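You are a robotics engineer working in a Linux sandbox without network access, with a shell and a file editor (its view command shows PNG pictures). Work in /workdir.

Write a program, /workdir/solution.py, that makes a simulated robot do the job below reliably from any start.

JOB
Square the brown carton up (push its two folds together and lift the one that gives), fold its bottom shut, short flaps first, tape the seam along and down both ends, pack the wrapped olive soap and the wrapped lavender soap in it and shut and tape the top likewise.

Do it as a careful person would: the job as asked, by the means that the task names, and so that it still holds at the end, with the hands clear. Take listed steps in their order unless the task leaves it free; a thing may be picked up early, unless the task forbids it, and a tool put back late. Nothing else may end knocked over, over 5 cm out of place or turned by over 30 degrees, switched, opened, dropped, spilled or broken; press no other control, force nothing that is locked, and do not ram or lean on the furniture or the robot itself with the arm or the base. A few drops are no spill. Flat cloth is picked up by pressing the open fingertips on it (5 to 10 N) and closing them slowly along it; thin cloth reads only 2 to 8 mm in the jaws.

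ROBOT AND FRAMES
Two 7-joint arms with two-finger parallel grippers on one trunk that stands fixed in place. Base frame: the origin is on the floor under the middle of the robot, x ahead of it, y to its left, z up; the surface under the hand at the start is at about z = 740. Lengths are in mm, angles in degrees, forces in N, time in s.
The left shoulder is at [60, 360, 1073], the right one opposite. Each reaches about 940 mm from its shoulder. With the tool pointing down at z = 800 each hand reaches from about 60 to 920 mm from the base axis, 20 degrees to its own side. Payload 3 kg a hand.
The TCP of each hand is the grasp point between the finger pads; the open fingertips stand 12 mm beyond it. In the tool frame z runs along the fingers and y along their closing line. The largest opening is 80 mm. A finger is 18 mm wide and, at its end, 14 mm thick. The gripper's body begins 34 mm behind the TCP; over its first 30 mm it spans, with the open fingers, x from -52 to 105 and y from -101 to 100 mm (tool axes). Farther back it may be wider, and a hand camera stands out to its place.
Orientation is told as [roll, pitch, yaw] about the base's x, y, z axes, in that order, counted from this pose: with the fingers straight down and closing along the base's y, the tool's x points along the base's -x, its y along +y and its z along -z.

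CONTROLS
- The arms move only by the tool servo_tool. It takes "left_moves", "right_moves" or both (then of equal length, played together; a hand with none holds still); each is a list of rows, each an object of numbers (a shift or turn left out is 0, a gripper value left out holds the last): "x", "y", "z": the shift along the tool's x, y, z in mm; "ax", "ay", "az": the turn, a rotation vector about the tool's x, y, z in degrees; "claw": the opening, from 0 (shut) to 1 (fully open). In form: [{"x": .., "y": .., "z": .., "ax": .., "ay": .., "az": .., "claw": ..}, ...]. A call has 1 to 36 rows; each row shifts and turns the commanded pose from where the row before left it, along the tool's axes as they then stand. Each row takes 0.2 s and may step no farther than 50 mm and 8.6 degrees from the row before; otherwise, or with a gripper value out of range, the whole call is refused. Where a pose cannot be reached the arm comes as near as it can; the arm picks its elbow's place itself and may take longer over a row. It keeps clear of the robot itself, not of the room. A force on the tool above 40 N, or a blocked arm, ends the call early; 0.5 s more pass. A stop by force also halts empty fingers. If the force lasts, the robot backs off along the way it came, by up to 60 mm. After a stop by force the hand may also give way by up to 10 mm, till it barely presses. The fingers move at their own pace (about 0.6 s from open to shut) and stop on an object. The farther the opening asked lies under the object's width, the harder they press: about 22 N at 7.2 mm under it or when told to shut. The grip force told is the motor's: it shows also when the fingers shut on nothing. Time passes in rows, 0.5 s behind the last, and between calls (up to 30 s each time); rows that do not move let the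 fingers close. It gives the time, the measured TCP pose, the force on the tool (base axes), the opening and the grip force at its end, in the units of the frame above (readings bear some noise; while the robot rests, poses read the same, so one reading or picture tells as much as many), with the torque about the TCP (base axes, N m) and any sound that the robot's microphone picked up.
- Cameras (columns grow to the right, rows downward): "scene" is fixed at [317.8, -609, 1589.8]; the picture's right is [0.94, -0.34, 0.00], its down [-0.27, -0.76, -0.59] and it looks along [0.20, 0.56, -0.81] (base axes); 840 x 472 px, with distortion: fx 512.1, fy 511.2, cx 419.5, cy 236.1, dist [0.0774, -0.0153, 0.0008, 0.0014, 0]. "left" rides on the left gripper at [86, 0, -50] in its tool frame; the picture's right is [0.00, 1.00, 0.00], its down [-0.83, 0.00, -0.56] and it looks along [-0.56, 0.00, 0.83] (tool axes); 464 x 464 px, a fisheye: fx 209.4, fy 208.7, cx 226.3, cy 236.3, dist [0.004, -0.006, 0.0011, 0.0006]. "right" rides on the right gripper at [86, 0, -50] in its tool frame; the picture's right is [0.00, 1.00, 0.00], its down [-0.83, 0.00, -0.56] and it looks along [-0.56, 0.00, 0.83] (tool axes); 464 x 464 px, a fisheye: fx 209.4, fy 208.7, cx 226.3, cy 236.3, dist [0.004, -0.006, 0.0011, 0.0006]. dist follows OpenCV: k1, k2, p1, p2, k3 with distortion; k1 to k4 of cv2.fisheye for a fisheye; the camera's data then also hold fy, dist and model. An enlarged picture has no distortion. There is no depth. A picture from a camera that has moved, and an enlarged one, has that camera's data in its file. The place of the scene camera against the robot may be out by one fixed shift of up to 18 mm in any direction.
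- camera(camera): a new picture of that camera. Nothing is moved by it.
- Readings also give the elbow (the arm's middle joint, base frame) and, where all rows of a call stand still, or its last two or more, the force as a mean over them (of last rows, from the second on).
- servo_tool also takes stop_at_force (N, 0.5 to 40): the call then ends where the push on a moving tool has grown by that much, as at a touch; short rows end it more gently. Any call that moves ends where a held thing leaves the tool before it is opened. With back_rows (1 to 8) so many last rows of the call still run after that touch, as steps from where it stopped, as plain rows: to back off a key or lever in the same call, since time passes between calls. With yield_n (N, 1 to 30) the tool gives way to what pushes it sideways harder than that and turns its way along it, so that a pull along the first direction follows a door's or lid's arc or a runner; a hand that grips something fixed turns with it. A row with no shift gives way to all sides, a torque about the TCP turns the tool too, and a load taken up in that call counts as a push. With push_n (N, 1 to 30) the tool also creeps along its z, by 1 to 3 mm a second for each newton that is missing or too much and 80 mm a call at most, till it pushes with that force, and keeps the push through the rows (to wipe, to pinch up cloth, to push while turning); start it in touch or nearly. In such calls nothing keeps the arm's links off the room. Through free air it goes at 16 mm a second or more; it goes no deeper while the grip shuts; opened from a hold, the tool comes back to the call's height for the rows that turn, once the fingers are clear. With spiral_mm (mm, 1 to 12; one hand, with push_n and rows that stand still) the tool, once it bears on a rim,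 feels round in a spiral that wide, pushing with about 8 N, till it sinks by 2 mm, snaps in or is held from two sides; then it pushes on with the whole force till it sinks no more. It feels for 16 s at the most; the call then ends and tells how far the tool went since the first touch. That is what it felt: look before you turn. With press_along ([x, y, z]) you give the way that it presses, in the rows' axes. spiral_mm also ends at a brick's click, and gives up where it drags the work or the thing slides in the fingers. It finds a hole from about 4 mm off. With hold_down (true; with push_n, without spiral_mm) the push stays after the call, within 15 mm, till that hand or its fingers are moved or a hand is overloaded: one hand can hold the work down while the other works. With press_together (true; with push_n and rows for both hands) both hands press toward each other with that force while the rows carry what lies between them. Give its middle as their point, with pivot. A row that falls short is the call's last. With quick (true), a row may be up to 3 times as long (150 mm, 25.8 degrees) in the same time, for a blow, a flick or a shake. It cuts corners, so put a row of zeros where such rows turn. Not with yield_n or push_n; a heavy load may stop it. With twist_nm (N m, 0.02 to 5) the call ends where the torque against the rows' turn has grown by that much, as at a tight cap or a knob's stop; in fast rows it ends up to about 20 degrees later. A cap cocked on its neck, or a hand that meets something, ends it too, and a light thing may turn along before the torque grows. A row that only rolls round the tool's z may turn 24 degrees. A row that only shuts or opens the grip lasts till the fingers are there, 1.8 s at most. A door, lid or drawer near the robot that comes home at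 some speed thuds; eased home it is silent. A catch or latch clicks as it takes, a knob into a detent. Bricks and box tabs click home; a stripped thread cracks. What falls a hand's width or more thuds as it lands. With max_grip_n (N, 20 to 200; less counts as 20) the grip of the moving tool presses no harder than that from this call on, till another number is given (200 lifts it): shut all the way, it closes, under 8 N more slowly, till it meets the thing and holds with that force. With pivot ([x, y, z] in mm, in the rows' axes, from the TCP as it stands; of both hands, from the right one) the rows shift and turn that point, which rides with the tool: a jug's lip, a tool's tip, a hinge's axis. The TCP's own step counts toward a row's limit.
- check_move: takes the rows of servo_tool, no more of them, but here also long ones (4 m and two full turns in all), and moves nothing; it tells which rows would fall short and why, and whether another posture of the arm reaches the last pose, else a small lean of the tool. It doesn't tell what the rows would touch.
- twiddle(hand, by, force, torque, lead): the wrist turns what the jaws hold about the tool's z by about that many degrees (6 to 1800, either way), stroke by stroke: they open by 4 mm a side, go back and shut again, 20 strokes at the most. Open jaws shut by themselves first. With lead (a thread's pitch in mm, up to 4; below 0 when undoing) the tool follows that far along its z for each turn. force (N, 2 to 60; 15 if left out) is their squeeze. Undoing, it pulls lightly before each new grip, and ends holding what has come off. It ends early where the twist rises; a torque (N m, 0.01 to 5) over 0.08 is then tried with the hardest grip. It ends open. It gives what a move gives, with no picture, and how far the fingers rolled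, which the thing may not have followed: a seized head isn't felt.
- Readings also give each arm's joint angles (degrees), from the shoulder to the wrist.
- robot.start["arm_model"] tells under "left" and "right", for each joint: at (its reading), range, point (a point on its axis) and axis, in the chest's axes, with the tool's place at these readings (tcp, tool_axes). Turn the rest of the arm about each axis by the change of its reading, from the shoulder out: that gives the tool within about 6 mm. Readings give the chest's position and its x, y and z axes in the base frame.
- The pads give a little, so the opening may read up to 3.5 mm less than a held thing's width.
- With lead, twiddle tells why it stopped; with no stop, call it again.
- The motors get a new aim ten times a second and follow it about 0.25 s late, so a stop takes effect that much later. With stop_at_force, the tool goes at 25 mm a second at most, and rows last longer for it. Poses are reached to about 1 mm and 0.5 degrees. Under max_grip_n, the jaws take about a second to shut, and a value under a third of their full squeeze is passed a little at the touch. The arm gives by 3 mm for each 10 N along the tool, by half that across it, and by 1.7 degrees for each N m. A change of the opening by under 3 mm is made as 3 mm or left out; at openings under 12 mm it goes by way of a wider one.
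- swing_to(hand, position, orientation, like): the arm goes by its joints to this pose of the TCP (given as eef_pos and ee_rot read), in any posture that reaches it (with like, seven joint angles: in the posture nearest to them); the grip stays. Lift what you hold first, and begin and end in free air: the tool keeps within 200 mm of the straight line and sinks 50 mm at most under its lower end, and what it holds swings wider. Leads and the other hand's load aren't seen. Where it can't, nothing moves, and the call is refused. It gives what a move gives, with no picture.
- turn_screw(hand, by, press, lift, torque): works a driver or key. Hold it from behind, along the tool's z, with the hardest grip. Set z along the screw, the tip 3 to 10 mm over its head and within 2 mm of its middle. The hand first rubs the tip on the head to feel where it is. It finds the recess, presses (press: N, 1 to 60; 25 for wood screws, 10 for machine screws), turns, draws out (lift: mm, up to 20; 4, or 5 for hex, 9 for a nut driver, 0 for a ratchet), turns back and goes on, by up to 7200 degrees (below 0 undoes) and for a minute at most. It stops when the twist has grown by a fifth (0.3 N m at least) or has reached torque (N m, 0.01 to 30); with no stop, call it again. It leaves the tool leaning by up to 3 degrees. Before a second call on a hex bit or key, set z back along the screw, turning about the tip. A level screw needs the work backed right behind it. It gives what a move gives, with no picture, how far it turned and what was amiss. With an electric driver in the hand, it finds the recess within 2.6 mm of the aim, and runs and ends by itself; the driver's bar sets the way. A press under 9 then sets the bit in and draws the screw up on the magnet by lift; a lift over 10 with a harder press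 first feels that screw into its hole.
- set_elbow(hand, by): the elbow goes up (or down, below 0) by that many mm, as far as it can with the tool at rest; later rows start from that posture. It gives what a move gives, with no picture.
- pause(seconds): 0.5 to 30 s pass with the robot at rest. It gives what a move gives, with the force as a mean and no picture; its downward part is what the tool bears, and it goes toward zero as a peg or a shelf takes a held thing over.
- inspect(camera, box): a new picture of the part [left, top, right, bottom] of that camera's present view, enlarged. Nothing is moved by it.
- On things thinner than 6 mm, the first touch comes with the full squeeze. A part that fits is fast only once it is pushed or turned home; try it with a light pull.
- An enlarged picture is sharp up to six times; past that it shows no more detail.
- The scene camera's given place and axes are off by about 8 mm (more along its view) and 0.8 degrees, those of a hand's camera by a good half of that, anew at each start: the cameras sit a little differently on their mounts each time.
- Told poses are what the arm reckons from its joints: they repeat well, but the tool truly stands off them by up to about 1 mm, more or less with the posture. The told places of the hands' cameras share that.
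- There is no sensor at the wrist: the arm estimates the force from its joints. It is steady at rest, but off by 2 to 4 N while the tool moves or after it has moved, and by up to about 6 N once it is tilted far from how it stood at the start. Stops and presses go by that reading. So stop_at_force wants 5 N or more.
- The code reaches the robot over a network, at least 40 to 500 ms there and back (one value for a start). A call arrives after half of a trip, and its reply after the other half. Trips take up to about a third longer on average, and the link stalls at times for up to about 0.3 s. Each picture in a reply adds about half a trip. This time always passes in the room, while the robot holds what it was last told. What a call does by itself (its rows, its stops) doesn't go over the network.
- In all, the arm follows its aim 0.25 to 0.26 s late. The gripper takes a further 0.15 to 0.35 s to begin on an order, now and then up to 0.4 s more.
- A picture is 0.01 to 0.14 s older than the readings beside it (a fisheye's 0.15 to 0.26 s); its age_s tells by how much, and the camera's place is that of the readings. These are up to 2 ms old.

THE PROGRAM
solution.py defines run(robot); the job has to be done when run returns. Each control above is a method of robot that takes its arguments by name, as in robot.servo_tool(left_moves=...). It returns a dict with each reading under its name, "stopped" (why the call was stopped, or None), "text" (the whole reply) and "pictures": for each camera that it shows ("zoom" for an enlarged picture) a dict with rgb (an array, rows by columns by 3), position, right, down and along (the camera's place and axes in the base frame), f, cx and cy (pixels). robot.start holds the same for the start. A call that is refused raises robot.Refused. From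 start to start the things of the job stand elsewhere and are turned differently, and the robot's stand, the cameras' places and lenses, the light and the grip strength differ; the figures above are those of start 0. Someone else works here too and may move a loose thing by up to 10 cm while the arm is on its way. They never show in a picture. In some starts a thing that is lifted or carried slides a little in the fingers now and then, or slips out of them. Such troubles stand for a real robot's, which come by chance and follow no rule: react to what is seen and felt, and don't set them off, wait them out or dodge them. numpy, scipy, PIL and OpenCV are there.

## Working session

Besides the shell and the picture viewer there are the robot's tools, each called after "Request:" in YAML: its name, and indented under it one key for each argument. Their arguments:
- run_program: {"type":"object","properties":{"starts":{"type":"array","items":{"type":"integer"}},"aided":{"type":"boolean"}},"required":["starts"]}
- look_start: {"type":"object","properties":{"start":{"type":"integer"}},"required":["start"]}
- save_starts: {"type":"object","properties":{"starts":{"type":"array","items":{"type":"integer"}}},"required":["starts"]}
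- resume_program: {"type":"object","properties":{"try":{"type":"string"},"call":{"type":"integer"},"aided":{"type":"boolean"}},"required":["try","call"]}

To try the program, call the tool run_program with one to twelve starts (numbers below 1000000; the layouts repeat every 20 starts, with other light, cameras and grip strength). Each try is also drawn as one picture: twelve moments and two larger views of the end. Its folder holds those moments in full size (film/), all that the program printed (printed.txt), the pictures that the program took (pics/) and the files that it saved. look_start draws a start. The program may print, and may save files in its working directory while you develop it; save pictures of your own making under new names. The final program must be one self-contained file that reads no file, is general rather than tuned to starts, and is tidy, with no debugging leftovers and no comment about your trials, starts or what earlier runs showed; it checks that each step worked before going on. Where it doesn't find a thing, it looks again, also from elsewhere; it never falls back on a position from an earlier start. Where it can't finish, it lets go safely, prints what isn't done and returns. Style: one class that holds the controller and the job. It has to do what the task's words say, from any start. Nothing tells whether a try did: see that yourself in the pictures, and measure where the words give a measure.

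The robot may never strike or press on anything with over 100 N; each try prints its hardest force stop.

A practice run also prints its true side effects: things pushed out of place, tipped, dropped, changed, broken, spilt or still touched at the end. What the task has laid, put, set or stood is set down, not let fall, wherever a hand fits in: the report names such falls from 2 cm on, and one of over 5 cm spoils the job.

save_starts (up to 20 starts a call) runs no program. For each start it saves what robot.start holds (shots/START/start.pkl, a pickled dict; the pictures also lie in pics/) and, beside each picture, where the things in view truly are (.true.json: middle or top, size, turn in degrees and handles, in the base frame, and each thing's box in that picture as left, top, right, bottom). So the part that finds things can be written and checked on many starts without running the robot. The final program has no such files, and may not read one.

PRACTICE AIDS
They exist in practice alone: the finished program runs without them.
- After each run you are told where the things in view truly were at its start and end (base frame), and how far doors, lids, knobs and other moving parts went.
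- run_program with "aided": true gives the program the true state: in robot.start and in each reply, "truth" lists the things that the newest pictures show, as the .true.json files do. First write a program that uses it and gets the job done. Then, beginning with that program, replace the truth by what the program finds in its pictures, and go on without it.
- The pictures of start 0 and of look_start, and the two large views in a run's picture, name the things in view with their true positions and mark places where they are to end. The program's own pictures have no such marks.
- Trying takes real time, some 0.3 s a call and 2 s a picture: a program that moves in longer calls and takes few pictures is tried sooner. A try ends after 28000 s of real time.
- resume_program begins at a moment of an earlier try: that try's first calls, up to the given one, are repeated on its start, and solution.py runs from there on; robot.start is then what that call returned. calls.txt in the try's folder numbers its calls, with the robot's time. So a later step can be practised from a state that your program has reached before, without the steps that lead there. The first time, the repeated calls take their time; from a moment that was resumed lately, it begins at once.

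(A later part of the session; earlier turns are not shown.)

```bash
cd /workdir && cat src/f_tape.py src/g_pack.py src/z_tail.py
```

```text
    # ---- handling the tape gun ----

    def gun_grip(self, place, height=0):
        return placed(place, GUN_GRIP) + Z * height, down(place[2]) @ rot(Y, -GUN_LEAN)

    def see_gun(self):
        self.gun = self.search('right', self.find_gun, self.gun, ahead=70, retrieve=self.retrieve_gun)
        print('gun', self.gun, dbg_true('red tape gun'))  #D

    def from_carton(self, point):
        """The level way to this point from the nearest part of the standing carton."""
        local = rot(Z, -self.carton[2]) @ (point - self.at(0, 0, 0))
        half = vec(HALF_LENGTH, HALF_WIDTH, np.inf)
        return rot(Z, self.carton[2]) @ (local - local.clip(-half, half))

    def hand_for(self, point):
        """The hand that gets at this point of the table, with the carton standing between the two."""
        on_the_right = (point - self.at(0, 0, 0)) @ rot(Z, self.carton[2]) @ Y < 0
        in_reach = np.linalg.norm(point[:2] - SHOULDERS['right']) < 840
        return 'right' if on_the_right and in_reach or point[1] < -150 else 'left'

    def retrieve_gun(self):
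        """Find a gun that has fallen, and help it toward lying ready to be taken; gives its place then."""
        self.see_standing()
        views = self.overview(3)
        near = self.spot_gun(views)
        if near is None:
            return None
        for hand in HANDS:
            self.park(hand)
        hand = self.hand_for(near)
        for turn in (60, 0, -60):
            self.hover(hand, vec(*near[:2], heading(near[:2] - SHOULDERS[hand]) + turn), -80, height=330, tilt=0)
            views += self.look(hand)
        self.park(hand)
        place = self.find_fallen_gun([view for view in views if view['hand'] == hand], near)
        print('fallen', hand, place, TRUTH.get('red tape gun', {}).get('centre'))  #D
        if place is None:
            return None
        origin, turn = gun_pose(place, *place[3:])
        place, end = vec(*origin[:2], heading(turn[:, 0])), origin + turn @ (-132, -17, 29)
        if end[2] < TABLE + 120 and min(np.linalg.norm(self.from_carton(point)) for point in (origin, end)) < 100:
            return self.drag_gun_clear(origin, turn)
        if turn[2, 2] > 0.93 and -100 < place[2] < 110 and self.hand_for(origin + 40 * Y) == 'right':
            return place
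        return self.lay_gun_flat(origin, turn) if self.hand_for(end) == 'right' else self.lift_gun_over(origin, turn)

    def drag_gun_clear(self, origin, turn):
        """Press a fingertip on the roll of a gun that lies by the carton, and slide it to where a hand has room."""
        def merit(shift):
            place = vec(*(origin + shift)[:2], heading(turn[:, 0]))
            gap = min(np.linalg.norm(self.from_carton(origin + shift + along * turn[:, 0])) for along in (-150, 0, 150))
            lack = min(room(self.ground, place, (-60, 100), (-40, 40)),
                       room(self.fixtures, place, (-153, 153), (-62, 62)), 20)
            reach = np.linalg.norm(top[:2] + shift[:2] - SHOULDERS[hand])
            return min(gap, 130) + 3 * lack - max(reach - 760, 0) - 0.1 * shift[1]

        top = vec(*(origin + turn @ (30, 0, 26))[:2], np.vstack(gun_parts()[1:3]).dot(turn[2]).max() + origin[2])
        hand = self.hand_for(top)
        shift = max((rot(Z, angle) @ X * 150 for angle in range(0, 360, 20)), key=merit)
        print('drag', hand, top, shift)  #D
        rotation = down(heading(-self.from_carton(top))) @ rot(Y, -15)
        self.swing(hand, (overhead(hand, top, 300), rotation))
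        self.jaws(0, hand)
        self.feel(hand, tip(top + Z * 60, rotation), tip(top - Z * 15, rotation), force=7, step=5)
        self.move(**{hand: [self.aim[hand]] * 4 + [self.shifted(hand, *shift)]}, step=8, loaded=True, push_n=12)
        dbg(self, 'dragged'); dbg_q(self, 'q')  #D

    def take_handle(self, hand, point, rotation):
        """Grip the handle of a fallen gun at this point."""
        grip = stretched(hand, vec(*point[:2], max(point[2], TABLE + 17)) + rotation @ FINGERTIP, rotation)
        near = grip[0] - 60 * grip[1][:, 2], grip[1]
        self.swing(hand, (overhead(hand, near[0], 300), grip[1]))
        self.jaws(70, hand)
        self.need(not self.feel(hand, near, grip, force=12, step=5), 'the fingers do not get to the fallen gun')
        self.jaws(0, hand)
        dbg(self, f'handle taken {self.width(hand)}'); dbg_q(self, 'q')  #D
        self.need(17 < self.width(hand) < 50, 'the fingers miss the fallen gun')

    def lift_gun_over(self, origin, turn):
        """Take the gun with the left hand, just as it lies, over the carton to the right hand's side."""
        handle, goal = turn[:, 0], self.lying_beside()
        rotation = axes(handle * handle[2] - Z, -handle) @ rot(Y, -GUN_LEAN)
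        self.take_handle('left', origin + turn @ (-54, -17, 29), rotation)
        self.go('left', self.shifted('left', 0, 0, 80), (overhead('left', origin, 320), rotation), step=20)
        over = placed(goal, (-54, -17, 320)), rot(Z, goal[2] - heading(handle)) @ rotation
        self.need(self.glide('left', over, step=20), 'the left hand does not get through')
        self.put_down('left')
        self.park('left')
        return goal

    def lay_gun_flat(self, origin, turn):
        """Hang a fallen gun from the end of its handle, where it swivels, and draw it out on the table hub up.

        One that was taken edgewise comes down on its roll, and is then tipped over.
        """
        edgewise = abs(turn[2, 1]) > abs(turn[2, 2])
        closing = heading(turn[:, 2 if edgewise else 1])
        end = origin + turn @ (-132, -17, 29)
        # The camera is to face the carton, and not to stand out over it, where the wrist allows.
        yaw = max(closing + 90, closing - 90,
                  key=lambda yaw: cos(yaw - heading(self.carton[:2] - end[:2])) - 3 * (abs(wrap(yaw - 75)) > 150))
        goal = self.lying_beside() - vec(0, 25, 0)
        print('lay flat', edgewise, closing, yaw, goal)  #D

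        def hanging(along, height, pitch=0, roll=0):
            return (placed(goal, (along, -17 - roll, height)),
                    rot(Z, goal[2]) @ rot(Y, -pitch) @ rot(X, roll) @ down(90 - wrap(closing - yaw)))

        self.take_handle('right', end, down(yaw))
        self.go('right', (overhead('right', origin + 40 * turn[:, 0], 300), down(yaw)), step=20)
        dbg_gun(self, 'hung')  #D
        self.need(self.glide('right', hanging(200, 300), step=20), 'the right hand does not get through')
        self.go('right', hanging(200, 300, -25), hanging(200, 300, 35), step=20)
        dbg_gun(self, 'leant'); dbg_q(self, 'q')  #D
        self.go('right', *[hanging(200 - 330 * sin(angle), 288 * cos(angle), np.interp(angle, (35, 70), (35, 0)))
                           for angle in range(0, 71, 10)], step=15)
        self.go('right', *[hanging(-130, 70), hanging(-130, 70, 0, 48)] if edgewise else [hanging(-130, 32)], step=6)
        dbg_gun(self, 'laid'); dbg_q(self, 'q')  #D
        self.jaws(70, 'right')
        position, rotation = self.pose('right')
        self.go('right', (position - 120 * rotation[:, 2], rotation), step=20)
        return goal

    def pick_gun(self):
        self.go('right', self.gun_grip(self.gun, 70), opening=56)
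        self.need(not self.feel('right', self.gun_grip(self.gun), force=12, step=5), 'the gun is not where it was')
        self.jaws(0, 'right')
        print('grip', self.state['right_grip_force'])  #D
        self.need(17 < self.width('right') < 28, 'the fingers miss the gun')
        self.gun_slip = 0.0

    def handle_gap(self):
        """How far the gun's handle is from the camera of the hand that holds it, going by how wide it looks."""
        view, = self.look('right')
        handle = (view['grey'] < 12) | (likeness(view['chroma'], ['red']) > 0)
        width = np.sum(handle[100:160, 55:405].mean(0) > 0.7)
        print('seat', width, round(11 / math.tan(max(width, 1) / 2 / view['focal'][0]), 1))  #D
        return 11 / math.tan(max(width, 1) / 2 / view['focal'][0])

    def roller(self, along, height, lean, across=0, tilt=0):
        """The gun's roller by the carton, its handle leaning toward the robot and tilted to the left."""
        offset = TOOL_DOWN @ (vec(*GUN_ROLLER) - GUN_GRIP + X * self.gun_slip)
        rotation = rot(Z, self.carton[2]) @ rot(X, -tilt) @ level(-lean)
        return self.at(along, across, height) - rotation @ offset, rotation @ rot(Y, -GUN_LEAN)

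    def standing_up(self):
        """Poses that raise the gun's handle beside the carton; the roller stays just over the table."""
        return [self.roller(along + across * sin(self.carton[2]), TABLE + 46 - self.rim, 0, across, tilt)
                for along, across, tilt in ((0, -490, 90), (10, -400, 55), (40, -260, 30))]

    def lying_beside(self):
        """The gun's place before it is stood up."""
        yaw = self.carton[2] - 90
        return vec(*placed((*self.standing_up()[0][0][:2], yaw), -vec(*GUN_GRIP))[:2], yaw)

    def carry_gun(self, start, turn_at, goal):
        """Carry the gun level and just over the table."""
        turning = [vec(*turn_at[:2], yaw) for yaw in np.linspace(start[2], goal[2], 3)]
        self.go('right', *[self.gun_grip(place, 20) for place in (start, *turning, goal)], step=20)

    def lay_gun(self, start):
        self.carry_gun(start, self.gun_home, self.gun_home)
        self.feel('right', self.gun_grip(self.gun_home, -1), force=10, step=5)
        self.let_go('right', 56, 150)
        self.gun = self.gun_home

    def return_gun(self):
        """See that the gun lies where it was found, wherever it is now."""
        if self.grips('left'):
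            self.put_down('left')
        self.rise()
        self.park('left')
        for _ in range(4):
            position, rotation = self.pose('right')
            if self.grips('right') and rotation[2, 2] < -0.6:
                self.put_down('right')
            elif self.grips('right'):
                self.go('right', (vec(*position[:2], self.rim + 240), rotation), self.roller(0, 50, 0, -180, 20),
                        *self.standing_up()[::-1], step=25)
                self.lay_gun(self.lying_beside())
            self.see_gun()
            if np.abs(self.gun - self.gun_home).max() < 12:
                return
            self.pick_gun()
            self.lay_gun(self.gun)
        raise RuntimeError('the tape gun does not get back to its place')

    # ---- taping ----

    def holding(self, along, across, height):
        """The left fingertips astride the seam, the wrist leaning out toward the nearer end."""
        return tip(self.at(along, across, height), rot(Z, self.carton[2]) @ rot(Y, 2.5 + along / 11) @ TOOL_DOWN)

    def hold_flaps(self, along, height):
        self.go('left', self.holding(along, 0, height), opening=70)
        self.go('left', self.holding(along, 0, 25), step=8)
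        self.go('left', self.holding(along, 0, 2), step=5, loaded=True, opening=58)
        self.go('left', *[self.aim['left']] * 6, loaded=True, push_n=18, hold_down=True)

    def roll(self, points, lean, step, paying_out=False):
        """Take the roller through these points by the seam; tape that is paid out must be heard to leave the roll."""
        self.heard.clear()
        self.go('right', *[self.roller(along, height, lean) for along, height in points], step=step, loaded=True)
        dbg_gun(self, f'rolled to {points[-1]}')  #D
        self.need('rip' in self.heard or not paying_out, 'the tape does not take hold')

    def roll_tape(self, tail):
        """Roll tape up the far end from this height, along the seam and down the near end.

        The roller bears on the far end through the grip, so a weak grip has to be driven farther against it.
        """
        grip, more = self.width('right'), np.interp(self.state['right_grip_force'], (20, 36), (16, 0))
        self.roll(((130, tail), (112, tail), (105 - more, -6), (113, 20), (104, 20)), 0, 3.5, paying_out=True)
        self.need(self.feel('right', self.roller(104, 0, 0), force=7, step=1.5, loaded=True),
                  'the roller does not meet the carton')
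        self.gun_slip += self.pose('right')[0][2] - self.roller(104, 13.5, 0)[0][2]
        dbg_gun(self, f'touch {self.gun_slip:.1f}')  #D
        self.roll(((104, 11), (20, 11)), 0, 8, paying_out=True)
        self.need(self.width('right') < grip + 2, 'the roller is caught')
        self.go('left', self.holding(-85, 0, 30), self.holding(-55, 140, 60), self.holding(80, 190, 70), step=20)
        self.roll(((-30, 11), (-100, 11)), 10, 10, paying_out=True)
        self.go('right', *[self.roller(-100, 11.5, lean) for lean in range(16, 77, 5)], step=20, loaded=True)
        self.hold_flaps(80, 30)
        dbg_q(self, 'q')  #D
        self.roll(((-116, 11.5), (-124, 9), (-129, 2), (-127, -4), (-119, -3), (-116, tail + 11)), 76, 4.5)
        self.cut_tape(tail + 19)

    def cut_tape(self, height):
        """Raise the handle, the roller bearing on the near end, till the blade meets the tape."""
        self.go('right', self.roller(-113, height - 5, 66), self.roller(-110, height - 1, 57), step=5, loaded=True)
        self.heard.clear()
        for lean in range(52, 35, -4):
            self.go('right', self.roller(-108, height, lean), step=4, loaded=True)
            dbg_gun(self, f'blade {lean}')  #D
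            if 'snap' in self.heard:
                break
        self.go('right', self.roller(-155, height, lean), step=8, loaded=True)

    def lay_tape(self):
        """Hold the long flaps down with the left hand and tape them with the right."""
        self.go('right', self.shifted('right', 0, -200, 0))
        self.swing('left', self.holding(-85, 0, 140), elbow_out=20)
        self.hold_flaps(-85, 70)
        dbg(self, 'held', 'right')  #D
        self.see_gun()
        self.need(self.pose('left')[0][2] < self.rim + 17.5, 'the flaps are not held down')
        self.pick_gun()
        seat = self.handle_gap()
        self.carry_gun(self.gun, self.gun, self.lying_beside())
        # The tape on top must stop short of the bottom's.
        tail = -48 if self.rim < TABLE + HEIGHT + 10 else -68
        self.go('right', *self.standing_up(), self.roller(145, tail, 0, -110, 25), self.roller(145, tail, 0), step=22)
        dbg_gun(self, 'start')  #D
        self.need(self.handle_gap() < seat + 9, 'the gun has slid in the fingers')
        self.roll_tape(tail)

    def withdraw_gun(self):
        self.go('right', self.roller(-165, -15, 20), self.roller(-130, -10, 10, -165, 18), *self.standing_up()[::-1],
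                step=25)
        self.go('left', self.shifted('left', 0, 0, 120), step=25)
        self.lay_gun(self.lying_beside())

    def check_tape(self):
        """See from both ends that tape lies along the seam and down each end: it stands out from the card beside it."""
        self.see_standing()
        self.need(self.long_flaps.mean() > 62, 'the tape does not hold the flaps')
        turn = rot(Z, self.carton[2] - 35)
        self.both([[(self.at(side * 190, side * 110, 190), turn @ leaning(hand, 18)) for hand, side in HANDS.items()]])
        views = self.look(*HANDS)

        def contrast(view, line):
            points = placed(self.carton, [[(x, y, z) for x, z in line] for y in (-42, -10, 10, 42)], self.rim)
            layers = sample(view, points, 'chroma')[0][..., 1], np.log(sample(view, points, 'grey')[0] + 2.0)
            return np.abs([layer[[1, 2]].mean(0) - layer[[0, 3]].mean(0) for layer in layers]).max(0)

        seam = np.maximum(*(contrast(view, [(x, 2) for x in range(-100, 101, 10)]) for view in views))
        ends = [contrast(view, [(side * HALF_LENGTH, z) for z in range(-12, -37, -6)])
                for view, side in zip(views, HANDS.values())]
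        print('tape', (np.percentile(seam, (0, 50)) * 100).round(), (vec(*ends) * 100).round().tolist())  #D
        self.need(np.mean(seam > 0.15) > 0.9 and np.all(np.mean(vec(*ends) > 0.06, axis=1) > 0.7), 'the tape has gaps')

    def tape(self):
        def attempt():
            self.lay_tape()
            with contextlib.suppress(RuntimeError):
                self.withdraw_gun()
            self.persist(self.return_gun)
            self.check_tape()

        def start_again():
            self.persist(self.return_gun)
            self.regain()

        self.persist(attempt, start_again, tries=10)

    # ---- packing ----

    def turn_over(self):
        """A half turn that stands the carton on its taped bottom."""
        self.persist(lambda: self.take_carton(self.at(0, 0, -HEIGHT / 2 - 4), HALF_WIDTH, self.carton[2], -180),
                     self.regain)
        yaw, middle = self.carton[2], self.at(0, 0, 0)
        aloft = vec(*middle[:2], TABLE + 190)
        self.both([self.pinch(aloft, HALF_WIDTH - 4.5, yaw, roll) for roll in range(-180, 1, 60)], step=10, loaded=True)
        self.leave_carton(vec(*middle[:2], TABLE + HEIGHT / 2 + 6), HALF_WIDTH, yaw, 0, 18)
        self.rim = TABLE + HEIGHT + 2
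        self.see_standing()

    def packed(self, name, floor):
        """Whether this soap is seen in the carton."""
        self.hover('left', self.carton - (0, 0, 90))
        views = self.look('left')
        for foot in (floor, TABLE + 3):
            found = self.find_soap(views, name, foot=foot)
            print('inside', found, dbg_true(f'wrapped {name} soap'))  #D
            if found is not None and np.linalg.norm(found[:2] - self.carton[:2]) < 90:
                self.soaps[name] = found
                return True
        return False

    def pack_soap(self, name, floor):
        """Lay a soap across the middle of the carton, clear of the short flaps' swing."""
        def over(foot):
            return self.soap_grip(name, self.carton - (0, 0, 90), 30, foot)

        self.go('right', self.shifted('right', 0, -200, 0))
        self.park_soap(name, packing=True)
        self.need(self.pick_soap(name, 30), 'the fingers lose the soap')
        self.go('left', self.shifted('left', 0, 15, self.rim + 60 - TABLE))
        self.need(self.swing('left', over(self.rim + 110), elbow_out=35), 'the soap does not get to the carton')
        self.go('left', over(self.rim), step=20)
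        self.feel('left', over(TABLE), force=8, step=4)
        dbg(self, f'set {self.pose("left")[0][2] - over(0)[0][2]:.1f} {self.width("left")}'); dbg_q(self, 'q')  #D
        self.need(self.pose('left')[0][2] < over(floor + 18)[0][2], 'the soap does not go into the carton')
        self.jaws(64, 'left')
        self.go('left', over(self.rim + 110), step=15)
        self.need(self.packed(name, floor), 'the soap is not seen in the carton')

    def pack(self):
        def pack_next():
            if not (strayed and self.packed(name, floor)):
                self.pack_soap(name, floor)

        def put_back():
            strayed.append(name)
            if self.grips('left'):
                self.swing('left', raised(self.soap_grip(name, self.soaps[name], 30), 220), elbow_out=20)
                self.set_soap(name, self.soaps[name], 30)
                self.rise()
            self.jaws(70, 'left')
            self.regain()

        self.persist(self.spread_long_flaps, self.regain)
        floor = TABLE + 3
        for name in sorted(self.soaps, key=lambda name: (self.soaps[name][3], self.soaps[name][0])):
            strayed = []
            self.persist(pack_next, put_back, tries=6)
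            self.see_standing()
            floor += self.soaps[name][3]

    # ---- the job ----

    def persist(self, step, recover=None, tries=4):
        """Do a step; where it fails, take the hands up, take stock with recover and try again."""
        for left in reversed(range(tries)):
            try:
                return step()
            except RuntimeError as trouble:
                if not left:
                    raise
                print(f'Trying again, as {trouble}.')
                self.rise()
                if recover:
                    recover()

    def shut_bottom(self):
        self.persist(self.stand_on_top, self.see_tube)
        self.persist(self.steer, self.see_standing)
        self.persist(self.spread_long_flaps, self.regain)
        self.fold_flaps()

    def clear_hands(self):
        """Set down whatever the hands still hold, and take them up."""
        with contextlib.suppress(RuntimeError, LookupError, self.robot.Refused):
            if self.grips('right'):
                self.return_gun()
        for hand in filter(self.grips, HANDS):
            with contextlib.suppress(RuntimeError, self.robot.Refused):
                self.put_down(hand)
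        with contextlib.suppress(self.robot.Refused):
            self.rise()

    def work(self):
        steps = [('finding the things', self.survey),
                 ('setting the soaps aside', lambda: self.persist(self.park_soaps)),
                 ('squaring the carton up', lambda: self.persist(self.square_up, self.see_lying)),
                 ('folding the bottom shut', self.shut_bottom),
                 ('taping the bottom', self.tape),
                 ('turning the carton over', self.turn_over),
                 ('packing the soaps', self.pack),
                 ('folding the top shut', self.fold_flaps),
                 ('taping the top', self.tape)]
        steps = dbg_steps(self, steps)  #D
        try:
            while steps:
                steps[0][1]()
                dbg_save(self, steps[0][0])  #D
                steps.pop(0)
            print('The carton is packed and taped shut.')
        except (RuntimeError, LookupError, ValueError, self.robot.Refused) as trouble:
            dbg_fail(self, trouble)  #D
            print(f'Stopping, as {trouble}. Not done: ' + ', '.join(name for name, _ in steps) + '.')
        self.clear_hands()


def run(robot):
    Packer(robot).work()
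```

```bash
cd /workdir && cat src/c_survey.py src/d_square.py; cat dev/dbg.py; cat tmp/t16.py tmp/t17.py
```

```text
    # ---- finding the things and making room ----

    def overview(self, count=1):
        """Views of the whole table from up to three places for each hand."""
        views, stands = [], ((500, 240, 1160, 0, 0), (480, 230, 1090, 45, -12), (620, 300, 1120, 90, 28))
        for x, y, z, turn, lean in stands[:count]:
            poses = [(vec(x, side * y - 40, z), rot(Z, side * (90 - turn)) @ leaning(hand, lean))
                     for hand, side in HANDS.items()]
            self.move(*([pose] for pose in poses), opening=80)
            views += self.look(*HANDS)
        return views

    def survey(self):
        views = [self.view(hand, self.robot.start['pictures'][hand]) for hand in HANDS]
        self.both([[self.shifted(hand, -30, 30 * side, 70) for hand, side in HANDS.items()]])
        views = self.calibrate(views + self.overview(3))[2:]
        for _ in range(3):
            self.carton, self.gun = self.find_flat(views), self.find_gun(views[1::2])
            self.soaps = {name: self.find_soap(views, name) for name in ('olive', 'lavender')}
            if all(thing is not None for thing in (self.carton, self.gun, *self.soaps.values())):
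                break
            views = self.overview(3)
        else:
            raise RuntimeError('the carton, the tape gun and both soaps are not all to be seen')
        self.gun_home = self.gun
        self.map_table(views)
        self.spot = self.choose_spot()
        self.sweep = [self.carton]
        for _ in range(3):
            self.sweep += list(self.route_flat(self.sweep[-1]))
        dbg_survey(self)  #D

    def map_table(self, views):
        """For each cell of the map: how far it lies within the table's edge, and how far from what must stay."""
        hits, seen = self.plan(views, ['table'], TABLE)
        bare = cv2.morphologyEx((hits > 0.4 * seen).astype(np.uint8), cv2.MORPH_OPEN, np.ones((4, 4)))
        free = blobs(bare)[0]
        front = np.percentile([free[free[:, 1] == y, 0].min() for y in np.unique(free[:, 1]) if abs(y) < 350], 25)
        side = np.median([free[free[:, 0] == x, 1].max() for x in np.unique(free[:, 0]) if front < x < front + 300])
        top = ((MAP_X[:, None] >= front) & (MAP_Y[None, :] <= side)).astype(np.uint8)
        gun = footprint([placed(self.gun, block((-153, 153), (-62, 62), [0]))])
        loose = footprint(flat_shape(self.carton) + [np.vstack(soap_shape(soap)) for soap in self.soaps.values()])
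        known = bare | cv2.dilate(loose, np.ones((11, 11))) | cv2.dilate(gun, np.ones((17, 17)))
        fixed = cv2.morphologyEx(top & (1 - known), cv2.MORPH_OPEN, np.ones((6, 6)))
        self.ground, self.fixtures, self.obstacles = depth(top), depth(1 - fixed), depth(1 - (fixed | gun))
        print('table front', front, 'left', side)  #D

    def choose_spot(self):
        """Where to work: on the table, with room for the gun, and placed and turned so that the right arm can tape."""
        def merit(place):
            square = (*place[:2], 0)
            lack = min(room(self.ground, square, (-113, 113), (-113, 250)) - 20,
                       room(self.fixtures, place, (-130, 195), (-120, 80)) - 15,
                       room(self.fixtures, square, (-130, 130), (-505, 130)) - 15, 0)
            return 10 * lack - 0.3 * abs(place[0] - 560) - 0.3 * abs(place[1] - 110) - max(0, 650 - sum(place[:2]))

        grid = itertools.product(range(450, 661, 10), range(0, 201, 10))
        return max((vec(x, y, np.interp(x, (480, 560), (12, 7))) for x, y in grid), key=merit)

    def choose_parking(self, name, packing):
        """A place for this soap: out of the way of the work, and where the tilted left hand can take it to pack it.

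        The first must hold till the soap is packed, the second only when it is.
        """
        soap = self.soaps[name][:3]
        others = [part for key, place in self.soaps.items() if key != name for part in soap_shape(place)]
        zones = (((-140, 140), (-280, 140)), ((-55, 55), (0, 290)), ((-260, 260), (-60, 60)))
        parts = [placed(self.spot, block(xs, ys, [0])) for xs, ys in zones]
        parts += [np.vstack(flat_shape(place)) for place in self.sweep]
        idle, beside = depth(1 - footprint(parts)), depth(1 - footprint(others))
        carton = placed(self.carton if packing else self.spot, block((-115, 115), (-127, 127), [0]))
        around = depth(1 - footprint([carton]))

        def merit(place):
            wrist = placed(place, (150, 0, 0))[:2]
            reach, wrist_reach = np.linalg.norm(vec(place[:2], wrist) - SHOULDERS['left'], axis=1)
            lack = min(room(self.ground, place, (-60, 60), (-26, 26)) - 12,
                       room(beside, place, (-60, 60), (-55, 55)) - 10,
                       room(self.obstacles, place, (-130, 70), (-105, 105)) - 25, 740 - reach, reach - 345, 0)
            in_the_way = min(room(idle, place, (-60, 60), (-26, 26)) - 10, 0)
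            awkward = min(room(around, place, (-130, 180), (-90, 90)) - 10, 770 - wrist_reach, wrist_reach - reach - 40,
                          room(self.obstacles, place, (0, 180), (-105, 105)) - 25, wrist[1] - self.spot[1] - 210, 0)
            lack += awkward if packing else in_the_way + max(awkward, -10) / 2
            return 20 * lack - 0.3 * np.linalg.norm(place[:2] - soap[:2]) + 160 * np.array_equal(place[:2], soap[:2])

        choices = [vec(x, y, yaw) for x in range(380, 800, 15) for y in range(200, 520, 10) for yaw in (-90, -40, 0)]
        self.last_merit = max(map(merit, choices))  #D
        choices += [soap + (0, 0, turn) for turn in (-180, 0, 180) if -160 < soap[2] + turn < 45]
        return max(choices, key=merit)

    def hover(self, hand, place, ahead=0, height=220, tilt=15):
        position = overhead(hand, placed(place, (ahead, 0, 0)), height)
        self.swing(hand, (position, rot(Z, place[2]) @ rot(Y, tilt) @ TOOL_DOWN))

    def search(self, hand, find, last, ahead=0, retrieve=None):
        """Hold the hand over a thing and find it there; if it is gone, look over the table and try again."""
        for _ in range(8):
            if last is not None:
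                self.hover(hand, last, ahead)
                found = find(self.look(hand))
                if found is not None and np.linalg.norm(found[:2] - last[:2]) < 20:
                    return found
                last = found
            if last is None:
                self.rise()
                last = retrieve() if retrieve else find(self.overview(3))
        raise LookupError('a thing cannot be found any more')

    def rise(self):
        """Take the hands straight up, but not the one with the gun; the left one first lets go of a flap."""
        if 1.5 < self.width('left') < 10:
            self.jaws(40, 'left')
        hands = ['left'] if self.grips('right') else HANDS
        self.move(*([self.lifted(hand, max(1060, self.pose(hand)[0][2] + 1))] for hand in hands), step=25)

    def park(self, hand):
        self.swing(hand, (vec(450, 380 * HANDS[hand], 1100), TOOL_DOWN))

    def see_soap(self, name):
        find = functools.partial(self.find_soap, name=name, yaw=np.clip(self.soaps[name][2], -70, -45))
        self.soaps[name] = self.search('left', find, self.soaps[name])
        print(name, self.soaps[name], dbg_true(f'wrapped {name} soap'))  #D

    def soap_grip(self, name, place, tilt, foot=TABLE):
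        """The left hand across the soap's width. A tilt raises the camera's side, and the grip lies toward it."""
        rotation = rot(Z, place[2]) @ rot(Y, tilt) @ TOOL_DOWN
        point = placed(place, (-0.8 * tilt, 0, self.soaps[name][3] - 7), foot)
        return stretched('left', point, rotation, offset=(0, 0, 0))

    def pick_soap(self, name, tilt):
        """Take a soap up from where it was last seen; tells whether the hand holds it."""
        soap = self.soaps[name]
        grip = self.soap_grip(name, soap, tilt)
        self.swing('left', raised(grip, 200), elbow_out=0.7 * tilt)
        self.go('left', raised(grip, 30), opening=70)
        if not self.feel('left', grip, force=10, step=5):
            self.jaws(0, 'left')
            if abs(self.width('left') - (SOAP[1] + SOAP[2] - soap[3])) < 6:
                if self.move(left=[raised(grip, 50)], step=15) and self.width('left') > 30:
                    return True
        self.let_go('left', 70, 100)
        return False

    def let_go(self, hand, opening, rise):
        self.jaws(opening, hand)
        self.go(hand, self.shifted(hand, 0, 0, rise), step=20)

    def put_down(self, hand):
        """Lower what a hand holds onto whatever is under it, and let go."""
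        self.move(**{hand: [self.lifted(hand, TABLE + 15)]}, stop_at_force=8, step=5)
        self.let_go(hand, min(self.width(hand) + 20, 80), 100)

    def set_soap(self, name, place, tilt):
        """Set the soap that the left hand holds down on the table."""
        grip = self.soap_grip(name, place, tilt)
        if self.glide('left', raised(grip, 50), step=25):
            self.move(left=[raised(grip, 12)], step=15)
        if self.grips('left'):
            self.move(left=[self.lifted('left', grip[0][2] - 1)], stop_at_force=8, step=4)
            self.soaps[name][:3] = place[:3]
        self.let_go('left', 70, 110)

    def park_soap(self, name, packing=False):
        """Move a soap aside unless it lies well; the hand ends over it."""
        for _ in range(6):
            self.see_soap(name)
            soap, goal = self.soaps[name], self.choose_parking(name, packing)
            print('park', name, soap, goal)  #D
            if np.array_equal(goal[:2], soap[:2]):
                soap[:3] = goal
                return
            if self.pick_soap(name, 0):
                self.set_soap(name, goal, 0)
        raise RuntimeError(f'the {name} soap cannot be set aside')

    def park_soaps(self):
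        """Set the soaps aside, the one with more room for the fingers first."""
        def finger_room(name):
            other = next(place for key, place in self.soaps.items() if key != name)
            fingers = placed(self.soaps[name], ((0, -45, 0), (0, 45, 0)))
            body = placed(other, block(np.linspace(-60, 60, 9), (-26, 26), [0]))
            return np.linalg.norm(fingers[:, None] - body, axis=2).min()

        for name in sorted(self.soaps, key=finger_room, reverse=True):
            self.park_soap(name)

    # ---- squaring the carton up ----

    def see_flat(self):
        for attempt in range(3):
            if attempt == 0:
                self.both([[(vec(self.carton[0], self.carton[1] + side * 170, 1000), leaning(hand, 10))
                            for hand, side in HANDS.items()]], opening=0)
            found = self.find_flat(self.overview(attempt + 1) if attempt else self.look(*HANDS))
            if found is not None:
                self.carton = found
                dbg_flat(self)  #D
                return
        raise RuntimeError('the flat carton cannot be found')

    def route_flat(self, start):
        """Places for the flat carton to slide through: to where it has room to turn, round, and on to the spot."""
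        goal = self.spot[:2] - (0, END_WALL / 2)
        turn = wrap(-90 - start[2])
        part = turn / max(1, math.ceil(abs(turn) / 70))

        def route(via, spacing):
            way = [start, vec(*via, start[2]), vec(*via, start[2] + part)]
            way += [vec(*goal, start[2] + part)] * int(part == turn)
            return np.vstack([start] + [np.linspace(a, b, 2 + int(max(abs(b - a) / spacing)))[1:]
                                        for a, b in zip(way, way[1:])])

        def merit(via):
            lack = [min(room(self.obstacles, place, (-186, 186), (-127, 127)) - 20,
                        room(self.ground, place, (-60, 60), (-60, 60)), 0) for place in route(via, (40, 40, 12))[1:]]
            return 5 * sum(lack) - np.linalg.norm(via - goal)

        vias = [goal + (x, y) for x in range(-120, 61, 20) for y in range(-100, 41, 20)]
        return route(max(vias, key=merit), (9, 9, 2.5))

    def slide_flat(self):
        """Press on the flat carton with a fingertip of each hand and slide it to the work spot."""
        for _ in range(7):
            self.see_flat()
            off = placed(self.carton, (-END_WALL / 2, 0, 0))[:2] - self.spot[:2]
            if np.linalg.norm(off) < 15 and abs(wrap(self.carton[2] + 90)) < 4:
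                self.sweep = []
                return
            way = self.route_flat(self.carton)
            print('route', way[0], way[-1])  #D
            middle = (way[0][2] + way[-1][2]) / 2
            toward = rot(Z, -middle) @ Y
            far = min(160 / max(abs(toward[0]), 0.01), 105 / max(abs(toward[1]), 0.01))

            holds = {'left': toward * far, 'right': toward * (far - 210)}
            if np.linalg.norm(placed(way[0], holds['left'])[:2] - SHOULDERS['left']) > 850:
                holds, way = {'right': toward * (far - 40)}, way[:15]

            def pressing(places, height):
                return {hand: [stretched(hand, placed(place, hold + Z * height),
                                         rot(Z, place[2] - middle) @ leaning(hand, 0)) for place in places]
                        for hand, hold in holds.items()}

            for height, step in ((150, 35), (30, 35), (13, 4)):
                self.need(self.move(**pressing(way[:1], height), step=step, opening=0), 'the carton is out of reach')
            self.move(**pressing([way[0]] * 8, 13), loaded=True, push_n=10)
            dbg(self, 'pressed'); dbg_q(self, 'q')  #D
            self.move(**pressing(way[1:], 13), loaded=True, push_n=10)
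            dbg(self, 'slid'); dbg_q(self, 'q')  #D
            self.move(**{hand: [self.shifted(hand, 0, 0, 80)] for hand in holds}, step=20)
            self.carton = way[-1]
        raise RuntimeError('the flat carton does not slide to the work spot')

    def watch(self, middle, height):
        """Views of the carton from above its left and its right side."""
        for hand, side in HANDS.items():
            self.swing(hand, (vec(middle[0], middle[1] + side * 160, height + 220), leaning(hand, 15)))
        return self.look(*HANDS)

    def see_tube(self):
        """Find the lying carton anew: its place and the angle of its end walls."""
        for _ in range(3):
            views = self.watch(self.tube, TABLE + 150)
            fits = [self.fit(views, ['card'], tube_shape, (*self.tube[:3], angle), (15, 15, 4, 10))
                    for angle in (85, 45, 8)]
            found, grade = max(fits, key=lambda f: f[1])
            print('tube', found, round(grade, 2), dbg_true('brown carton'), TRUTH.get('brown carton right wall', {}).get('now'))  #D
            if grade > 0.7:
                self.tube = found
                return
            self.rise()
            for patch in self.patches(self.overview(2), ['card'], TABLE + 50, bridge=4)[:1]:
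                self.tube[:2] = patch.mean(0) + (0, 35)
        raise RuntimeError('the lying carton cannot be found')

    def see_lying(self):
        if self.tube is not None:
            self.see_tube()
            self.carton = vec(*placed(self.tube, (END_WALL / 2, 0, 0))[:2], self.tube[2])

    def square_up(self):
        """Push the two folds together, lift the one that gives, and fold on past square so that it stays."""
        flat = self.tube is None or self.tube[3] < 12
        if flat:
            self.slide_flat()
            self.tube = vec(*placed(self.carton, (-END_WALL / 2, 0, 0))[:2], self.carton[2], 2.3)
        place, turn = self.tube, rot(Z, self.tube[2] + 90)

        def stop(push, angle):
            lean = np.interp(angle, (20, 30, 60), (5, 8, 20))
            return tip(placed(place, (push - 130, 0, 0.8 * (lean - 5))), turn @ leaning('left', lean), (9, 0, 12))

        def fold(push, angle, press, lean=None):
            lean = lean or np.interp(angle, (30, 88), (15, 35))
            corner = (110 + END_WALL * cos(angle) - push, 0, 7 + END_WALL * sin(angle) - press)
            return tip(placed(place, corner), turn @ leaning('right', -lean), (-9, 0, 1.3))

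        def folds(push, angle, press=0):
            return stop(push, angle), fold(push, angle, press)

        apart = folds(-12, place[3])
        self.both([[raised(pose, height) for pose in apart] for height in (120 if flat else 200, 15)], opening=80)
        self.both([[raised(pose, 3) for pose in apart]], step=5)
        self.both([apart], step=0.6, loaded=True)
        push = 9
        for _ in range(2 * int(flat)):
            self.both([folds(push, place[3])], step=3, loaded=True)
            dbg(self, f'squeezed {push:.1f}')  #D
            push = min(push + (29 - self.squeeze()) / 2.2, 20)
        self.need(not flat or self.squeeze() > 12, 'the folds are not between the fingers')
        # angle of the end walls, squeeze let out, press from above
        stages = ((6, 0, 0), (12, 2, 0), (20, 5, 1), (30, 7, 1), (45, 8, 1), (60, 9, 2), (75, 9, 2), (88, 10, 6))
        for angle, ease, press in stages:
            if angle > place[3]:
                self.both([folds(push - ease, angle, press)], step=5, loaded=True)
        self.go('left', self.shifted('left', 0, 40, 20), self.shifted('left', 0, 170, 200), step=20)
        self.go('right', *[fold(-36, angle, 6, 42) for angle in (104, 114, 122)], step=6, loaded=True)
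        self.feel('right', *[fold(-36, angle, 6, 42) for angle in (128, 135, 142)], force=15, step=5, loaded=True)
        dbg(self, 'limit')  #D
        self.go('right', *[fold(-30, angle, -2, 35) for angle in range(125, 70, -10)], step=8)
        self.go('right', self.shifted('right', 0, -40, 100))
        self.tube[1] -= 30
        self.see_tube()
        self.need(self.tube[3] > 70, 'the carton does not stay square')



import json as _json
np.set_printoptions(precision=1, suppress=True, linewidth=200)
TRUTH = {}
import builtins as _b
def print(*a, **k):
    if 'Fake' in globals(): return _b.print(*a, **k)
    with open('log.txt', 'a') as f: _b.print(*a, file=f)
CALLS = [0]


def dbg_reply(c, control, reply):
    CALLS[0] += 1
    if control in ('servo_tool', 'swing_to'):
        with open('q.txt', 'a') as f: _b.print(CALLS[0], control[:5], round(c.state['clock'], 1), *[f"{h[0]} {c.pose(h)[0].round().astype(int).tolist()} {np.round(c.state[h + '_joint angles']).astype(int).tolist()} {round(c.width(h))}" for h in HANDS], file=f)
    for ln in reply.get('text', '').split('\n'):
        if ln and not ln.startswith(('clock', 'left_', 'right_', 'chest', 'left joints', 'right joints', 'stopped', 'taken', 'stops so far')) and 'times; it has' not in ln and 'hardest press' not in ln and not ln.startswith('heard: rip'):
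            print('   >>', CALLS[0], ln[:160])
    if reply.get('stopped'): print('   STOP', CALLS[0], reply['stopped'][:300 if 'limit' in reply['stopped'] else 75], 'FL', c.force('left').round(), 'FR', c.force('right').round())
    t = reply.get('truth')
    if t and control == 'camera':
        for x in (t['things'] if isinstance(t, dict) else t): TRUTH[x['name']] = x


def dbg_true(name):
    x = TRUTH.get(name)
    return None if x is None else vec(*x['centre'][:2], x['yaw'])


def dbg(c, tag, cam=None):
    s = f"[{CALLS[0]}|{c.state['clock']:.0f}s] {tag}"
    if cam and 'truth' in c.robot.start:
        TRUTH.clear(); c.call('camera', camera=cam); T = TRUTH
        g = lambda n: T.get('brown carton ' + n, {}).get('now', float('nan'))
        k = T.get('brown carton', {})
        s += f" C {k.get('centre')} y{k.get('yaw')} t{k.get('tilt')} W{g('right wall'):.0f}"
        for e in ('bottom', 'top'):
            s += f" {e[0]}:" + ','.join(f"{g(w + ' ' + e + ' flap'):.0f}" for w in ('left', 'right', 'front', 'back'))
    print(s, 'FL', c.force('left').round(), 'FR', c.force('right').round())


def dbg_q(c, tag):
    print(tag, *[f"{h[0]} {c.pose(h)[0].round()} q{np.round(c.state[h + '_joint angles']).astype(int)}" for h in HANDS])


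def dbg_save(c, stage):
    d = {}
    for k, v in c.__dict__.items():
        if k in ('robot', 'state', 'heard'): continue
        d[k] = v
    import pickle
    STEP[0] += 1
    pickle.dump(d, open(f'state_{STEP[0]}_{CALLS[0]}.pkl', 'wb'))
    print(f'== {STEP[0]} {stage} call {CALLS[0]}')


def dbg_flat(c):
    t = dbg_true('brown carton')
    if t is not None:
        t[:2] = placed(t, (75, 0, 0))[:2]; print('flat', c.carton, 'err', wrap(c.carton - t))
    else: print('flat', c.carton)


def dbg_survey(c):
    dbg_flat(c)
    for n, p in list(c.soaps.items()) + [('gun', c.gun)]:
        t = dbg_true('red tape gun' if n == 'gun' else f'wrapped {n} soap')
        print(n, p, 'err', None if t is None else wrap(p[:3] - t, 180))
    print('spot', c.spot, 'leaflet', dbg_true('leaflet'))
    im = np.dstack([(c.ground > 0) * 160, (c.ground > 0) * 160, (c.obstacles < 0) * 255]).astype(np.uint8)
    for part in flat_shape(c.carton) + [np.vstack(soap_shape(s)) for s in c.soaps.values()] + [placed(c.spot, block((-113, 113), (-78, 78), [0]))]:
        cv2.polylines(im, [cv2.convexHull(cells(part))], True, (255, 255, 255))
    cv2.imwrite('map.png', im[::-1, ::-1])


STEP = [0]


def dbg_steps(c, steps):
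    a = 0
    if RESUME:
        import pickle, base64, zlib
        a, CALLS[0], blob = RESUME
        c.__dict__.update(pickle.loads(zlib.decompress(base64.b64decode(blob))))
    STEP[0] = a
    return steps[a:int(UNTIL) if UNTIL else None]


def dbg_box():
    """true (x, y, yaw) of the standing carton's middle"""
    T = TRUTH; k = T.get('brown carton')
    if not k: return None
    P = [T['brown carton ' + w + ' wall']['centre'] for w in ('left', 'right') if 'brown carton ' + w + ' wall' in T]
    if len(P) < 2:
        if 'brown carton back wall' not in T: return None
        P = [k['centre'], T['brown carton back wall']['centre']]
    return vec(*np.mean(P, 0)[:2], k['yaw'])


def dbg_standing(c, found, grade):
    t = dbg_box(); g = lambda n: TRUTH.get('brown carton ' + n, {}).get('now', float('nan'))
    s = '' if t is None else f"err {wrap(found[:3] - t, 180)} W{g('right wall'):.0f}" + ''.join(f" {e[0]}:" + ','.join(f"{g(w + ' ' + e + ' flap'):.0f}" for w in ('left', 'right', 'front', 'back')) for e in ('bottom', 'top'))
    print(f'[{CALLS[0]}] standing', found, round(grade, 2), s)


def dbg_gun(c, tag):
    s = ''
    if 'truth' in c.robot.start:
        TRUTH.pop('red tape gun', None); c.call('camera', camera='right'); g = TRUTH.get('red tape gun'); p, R = c.pose('right'); R = R @ rot(Y, GUN_LEAN)
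        if g:
            a, b = vec(*g['centre']), vec(*g['handles'][0]); d = R.T @ (a - b); turn = math.degrees(math.atan2(d[1], -d[0])) - 10.1
            roll = a + R @ rot(Z, -turn) @ rot(Y, math.degrees(math.atan2(d[2], -d[0]))) @ vec(-141.3, -50.3, 3); K = rot(Z, c.carton[2]); O = c.at(0, 0, 0)
            s = f"true {K.T @ (roll - O)} in-hand {R.T @ (roll - p) - TOOL_DOWN @ (vec(*GUN_ROLLER) - GUN_GRIP)} turn {turn:.1f} pitch {math.degrees(math.atan2(d[2], -d[0])):.1f}"
    print(f'[{CALLS[0]}] {tag}', s, 'FR', c.force('right').round(), 'FL', c.force('left').round(), 'w', c.width('right'), ''.join(s[0] for s in c.heard))


def dbg_fail(c, e):
    import traceback
    _b.print('FAILED', e); print('FAILED', e, [f.name for f in traceback.extract_tb(e.__traceback__)][1:]); dbg_q(c, 'q')
exec(open('/workdir/dev/off.py').read())
for run in sorted(d.split('/')[-1] for k in sys.argv[1:] for d in glob.glob(f'/workdir/runs/{k}*')):
    if not glob.glob(f'/workdir/runs/{run}/state_1*'): continue
    c,P=load_run(run,1); d=glob.glob(f'/workdir/runs/{run}*')[0]
    L=[l for l in open(d+'/log.txt') if l.startswith('tube') or '] standing' in l or l.startswith('==') or re.search(r'\] (spread|creased|long) ',l)]
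    ks=sorted(P); pairs=[]
    for a,b in zip(ks,ks[1:]):
        if 'left' in a and 'right' in b:
            pa,pb=json.load(open(P[a][:-4]+'.json')),json.load(open(P[b][:-4]+'.json'))
            if abs(pa['along'][1]+0.755)<0.03 and abs(pb['along'][1]-0.755)<0.03 and abs(pa['along'][0])<0.05: pairs.append((P[a],P[b]))
    if len(pairs)!=sum('standing' in l or l.startswith('tube') for l in L): continue
    i=0; tag='up'
    for l in L:
        if l.startswith('=='): tag='s'+l.split()[1]; continue
        if not('standing' in l or l.startswith('tube')): tag=l.split()[1]; continue
        pr=pairs[i]; i+=1
        if l.startswith('tube'): continue
        old=vec(*map(float,re.search(r'standing \[(.*?)\]',l)[1].split()))
        vs=[V(c,f) for f in pr]; c.rim=917 if vs[0]['position'][2]>1130 else 843
        m=(vs[0]['position']+vs[1]['position'])/2
        c.carton=vec(m[0],m[1],old[2]+4*(-1)**i); t0=time.time()
        p,g=c.fit_standing(vs)
        print(json.dumps([run,tag,old.tolist(),p.tolist(),float(g),float(l.split(']')[2].split()[0]),time.time()-t0]),flush=True)
import json,numpy as np,collections
np.set_printoptions(precision=1,suppress=True,linewidth=200)
R=[json.loads(l) for f in ('o1','o2') for l in open(f'/workdir/tmp/{f}.txt') if l[0]=='[']
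G=collections.defaultdict(list)
for run,tag,old,p,g,g0,t in R:
    if run.endswith('59') and old[1]!=0 and tag in('long',) : print(run,tag,np.array(p),round(g,2)); continue
    if tag in('s4','s8'): tag='taped' if old[3]>62 else 'held'
    G[tag].append([*(np.array(p[:3])-old[:3]),p[6]-old[4],p[3],p[4],(p[3]+p[4])/2,p[5],100*g,100*(g-g0),t])
for k,v in G.items(): v=np.array(v); print(k,len(v),'\n  min',v.min(0),'\n  max',v.max(0))
```

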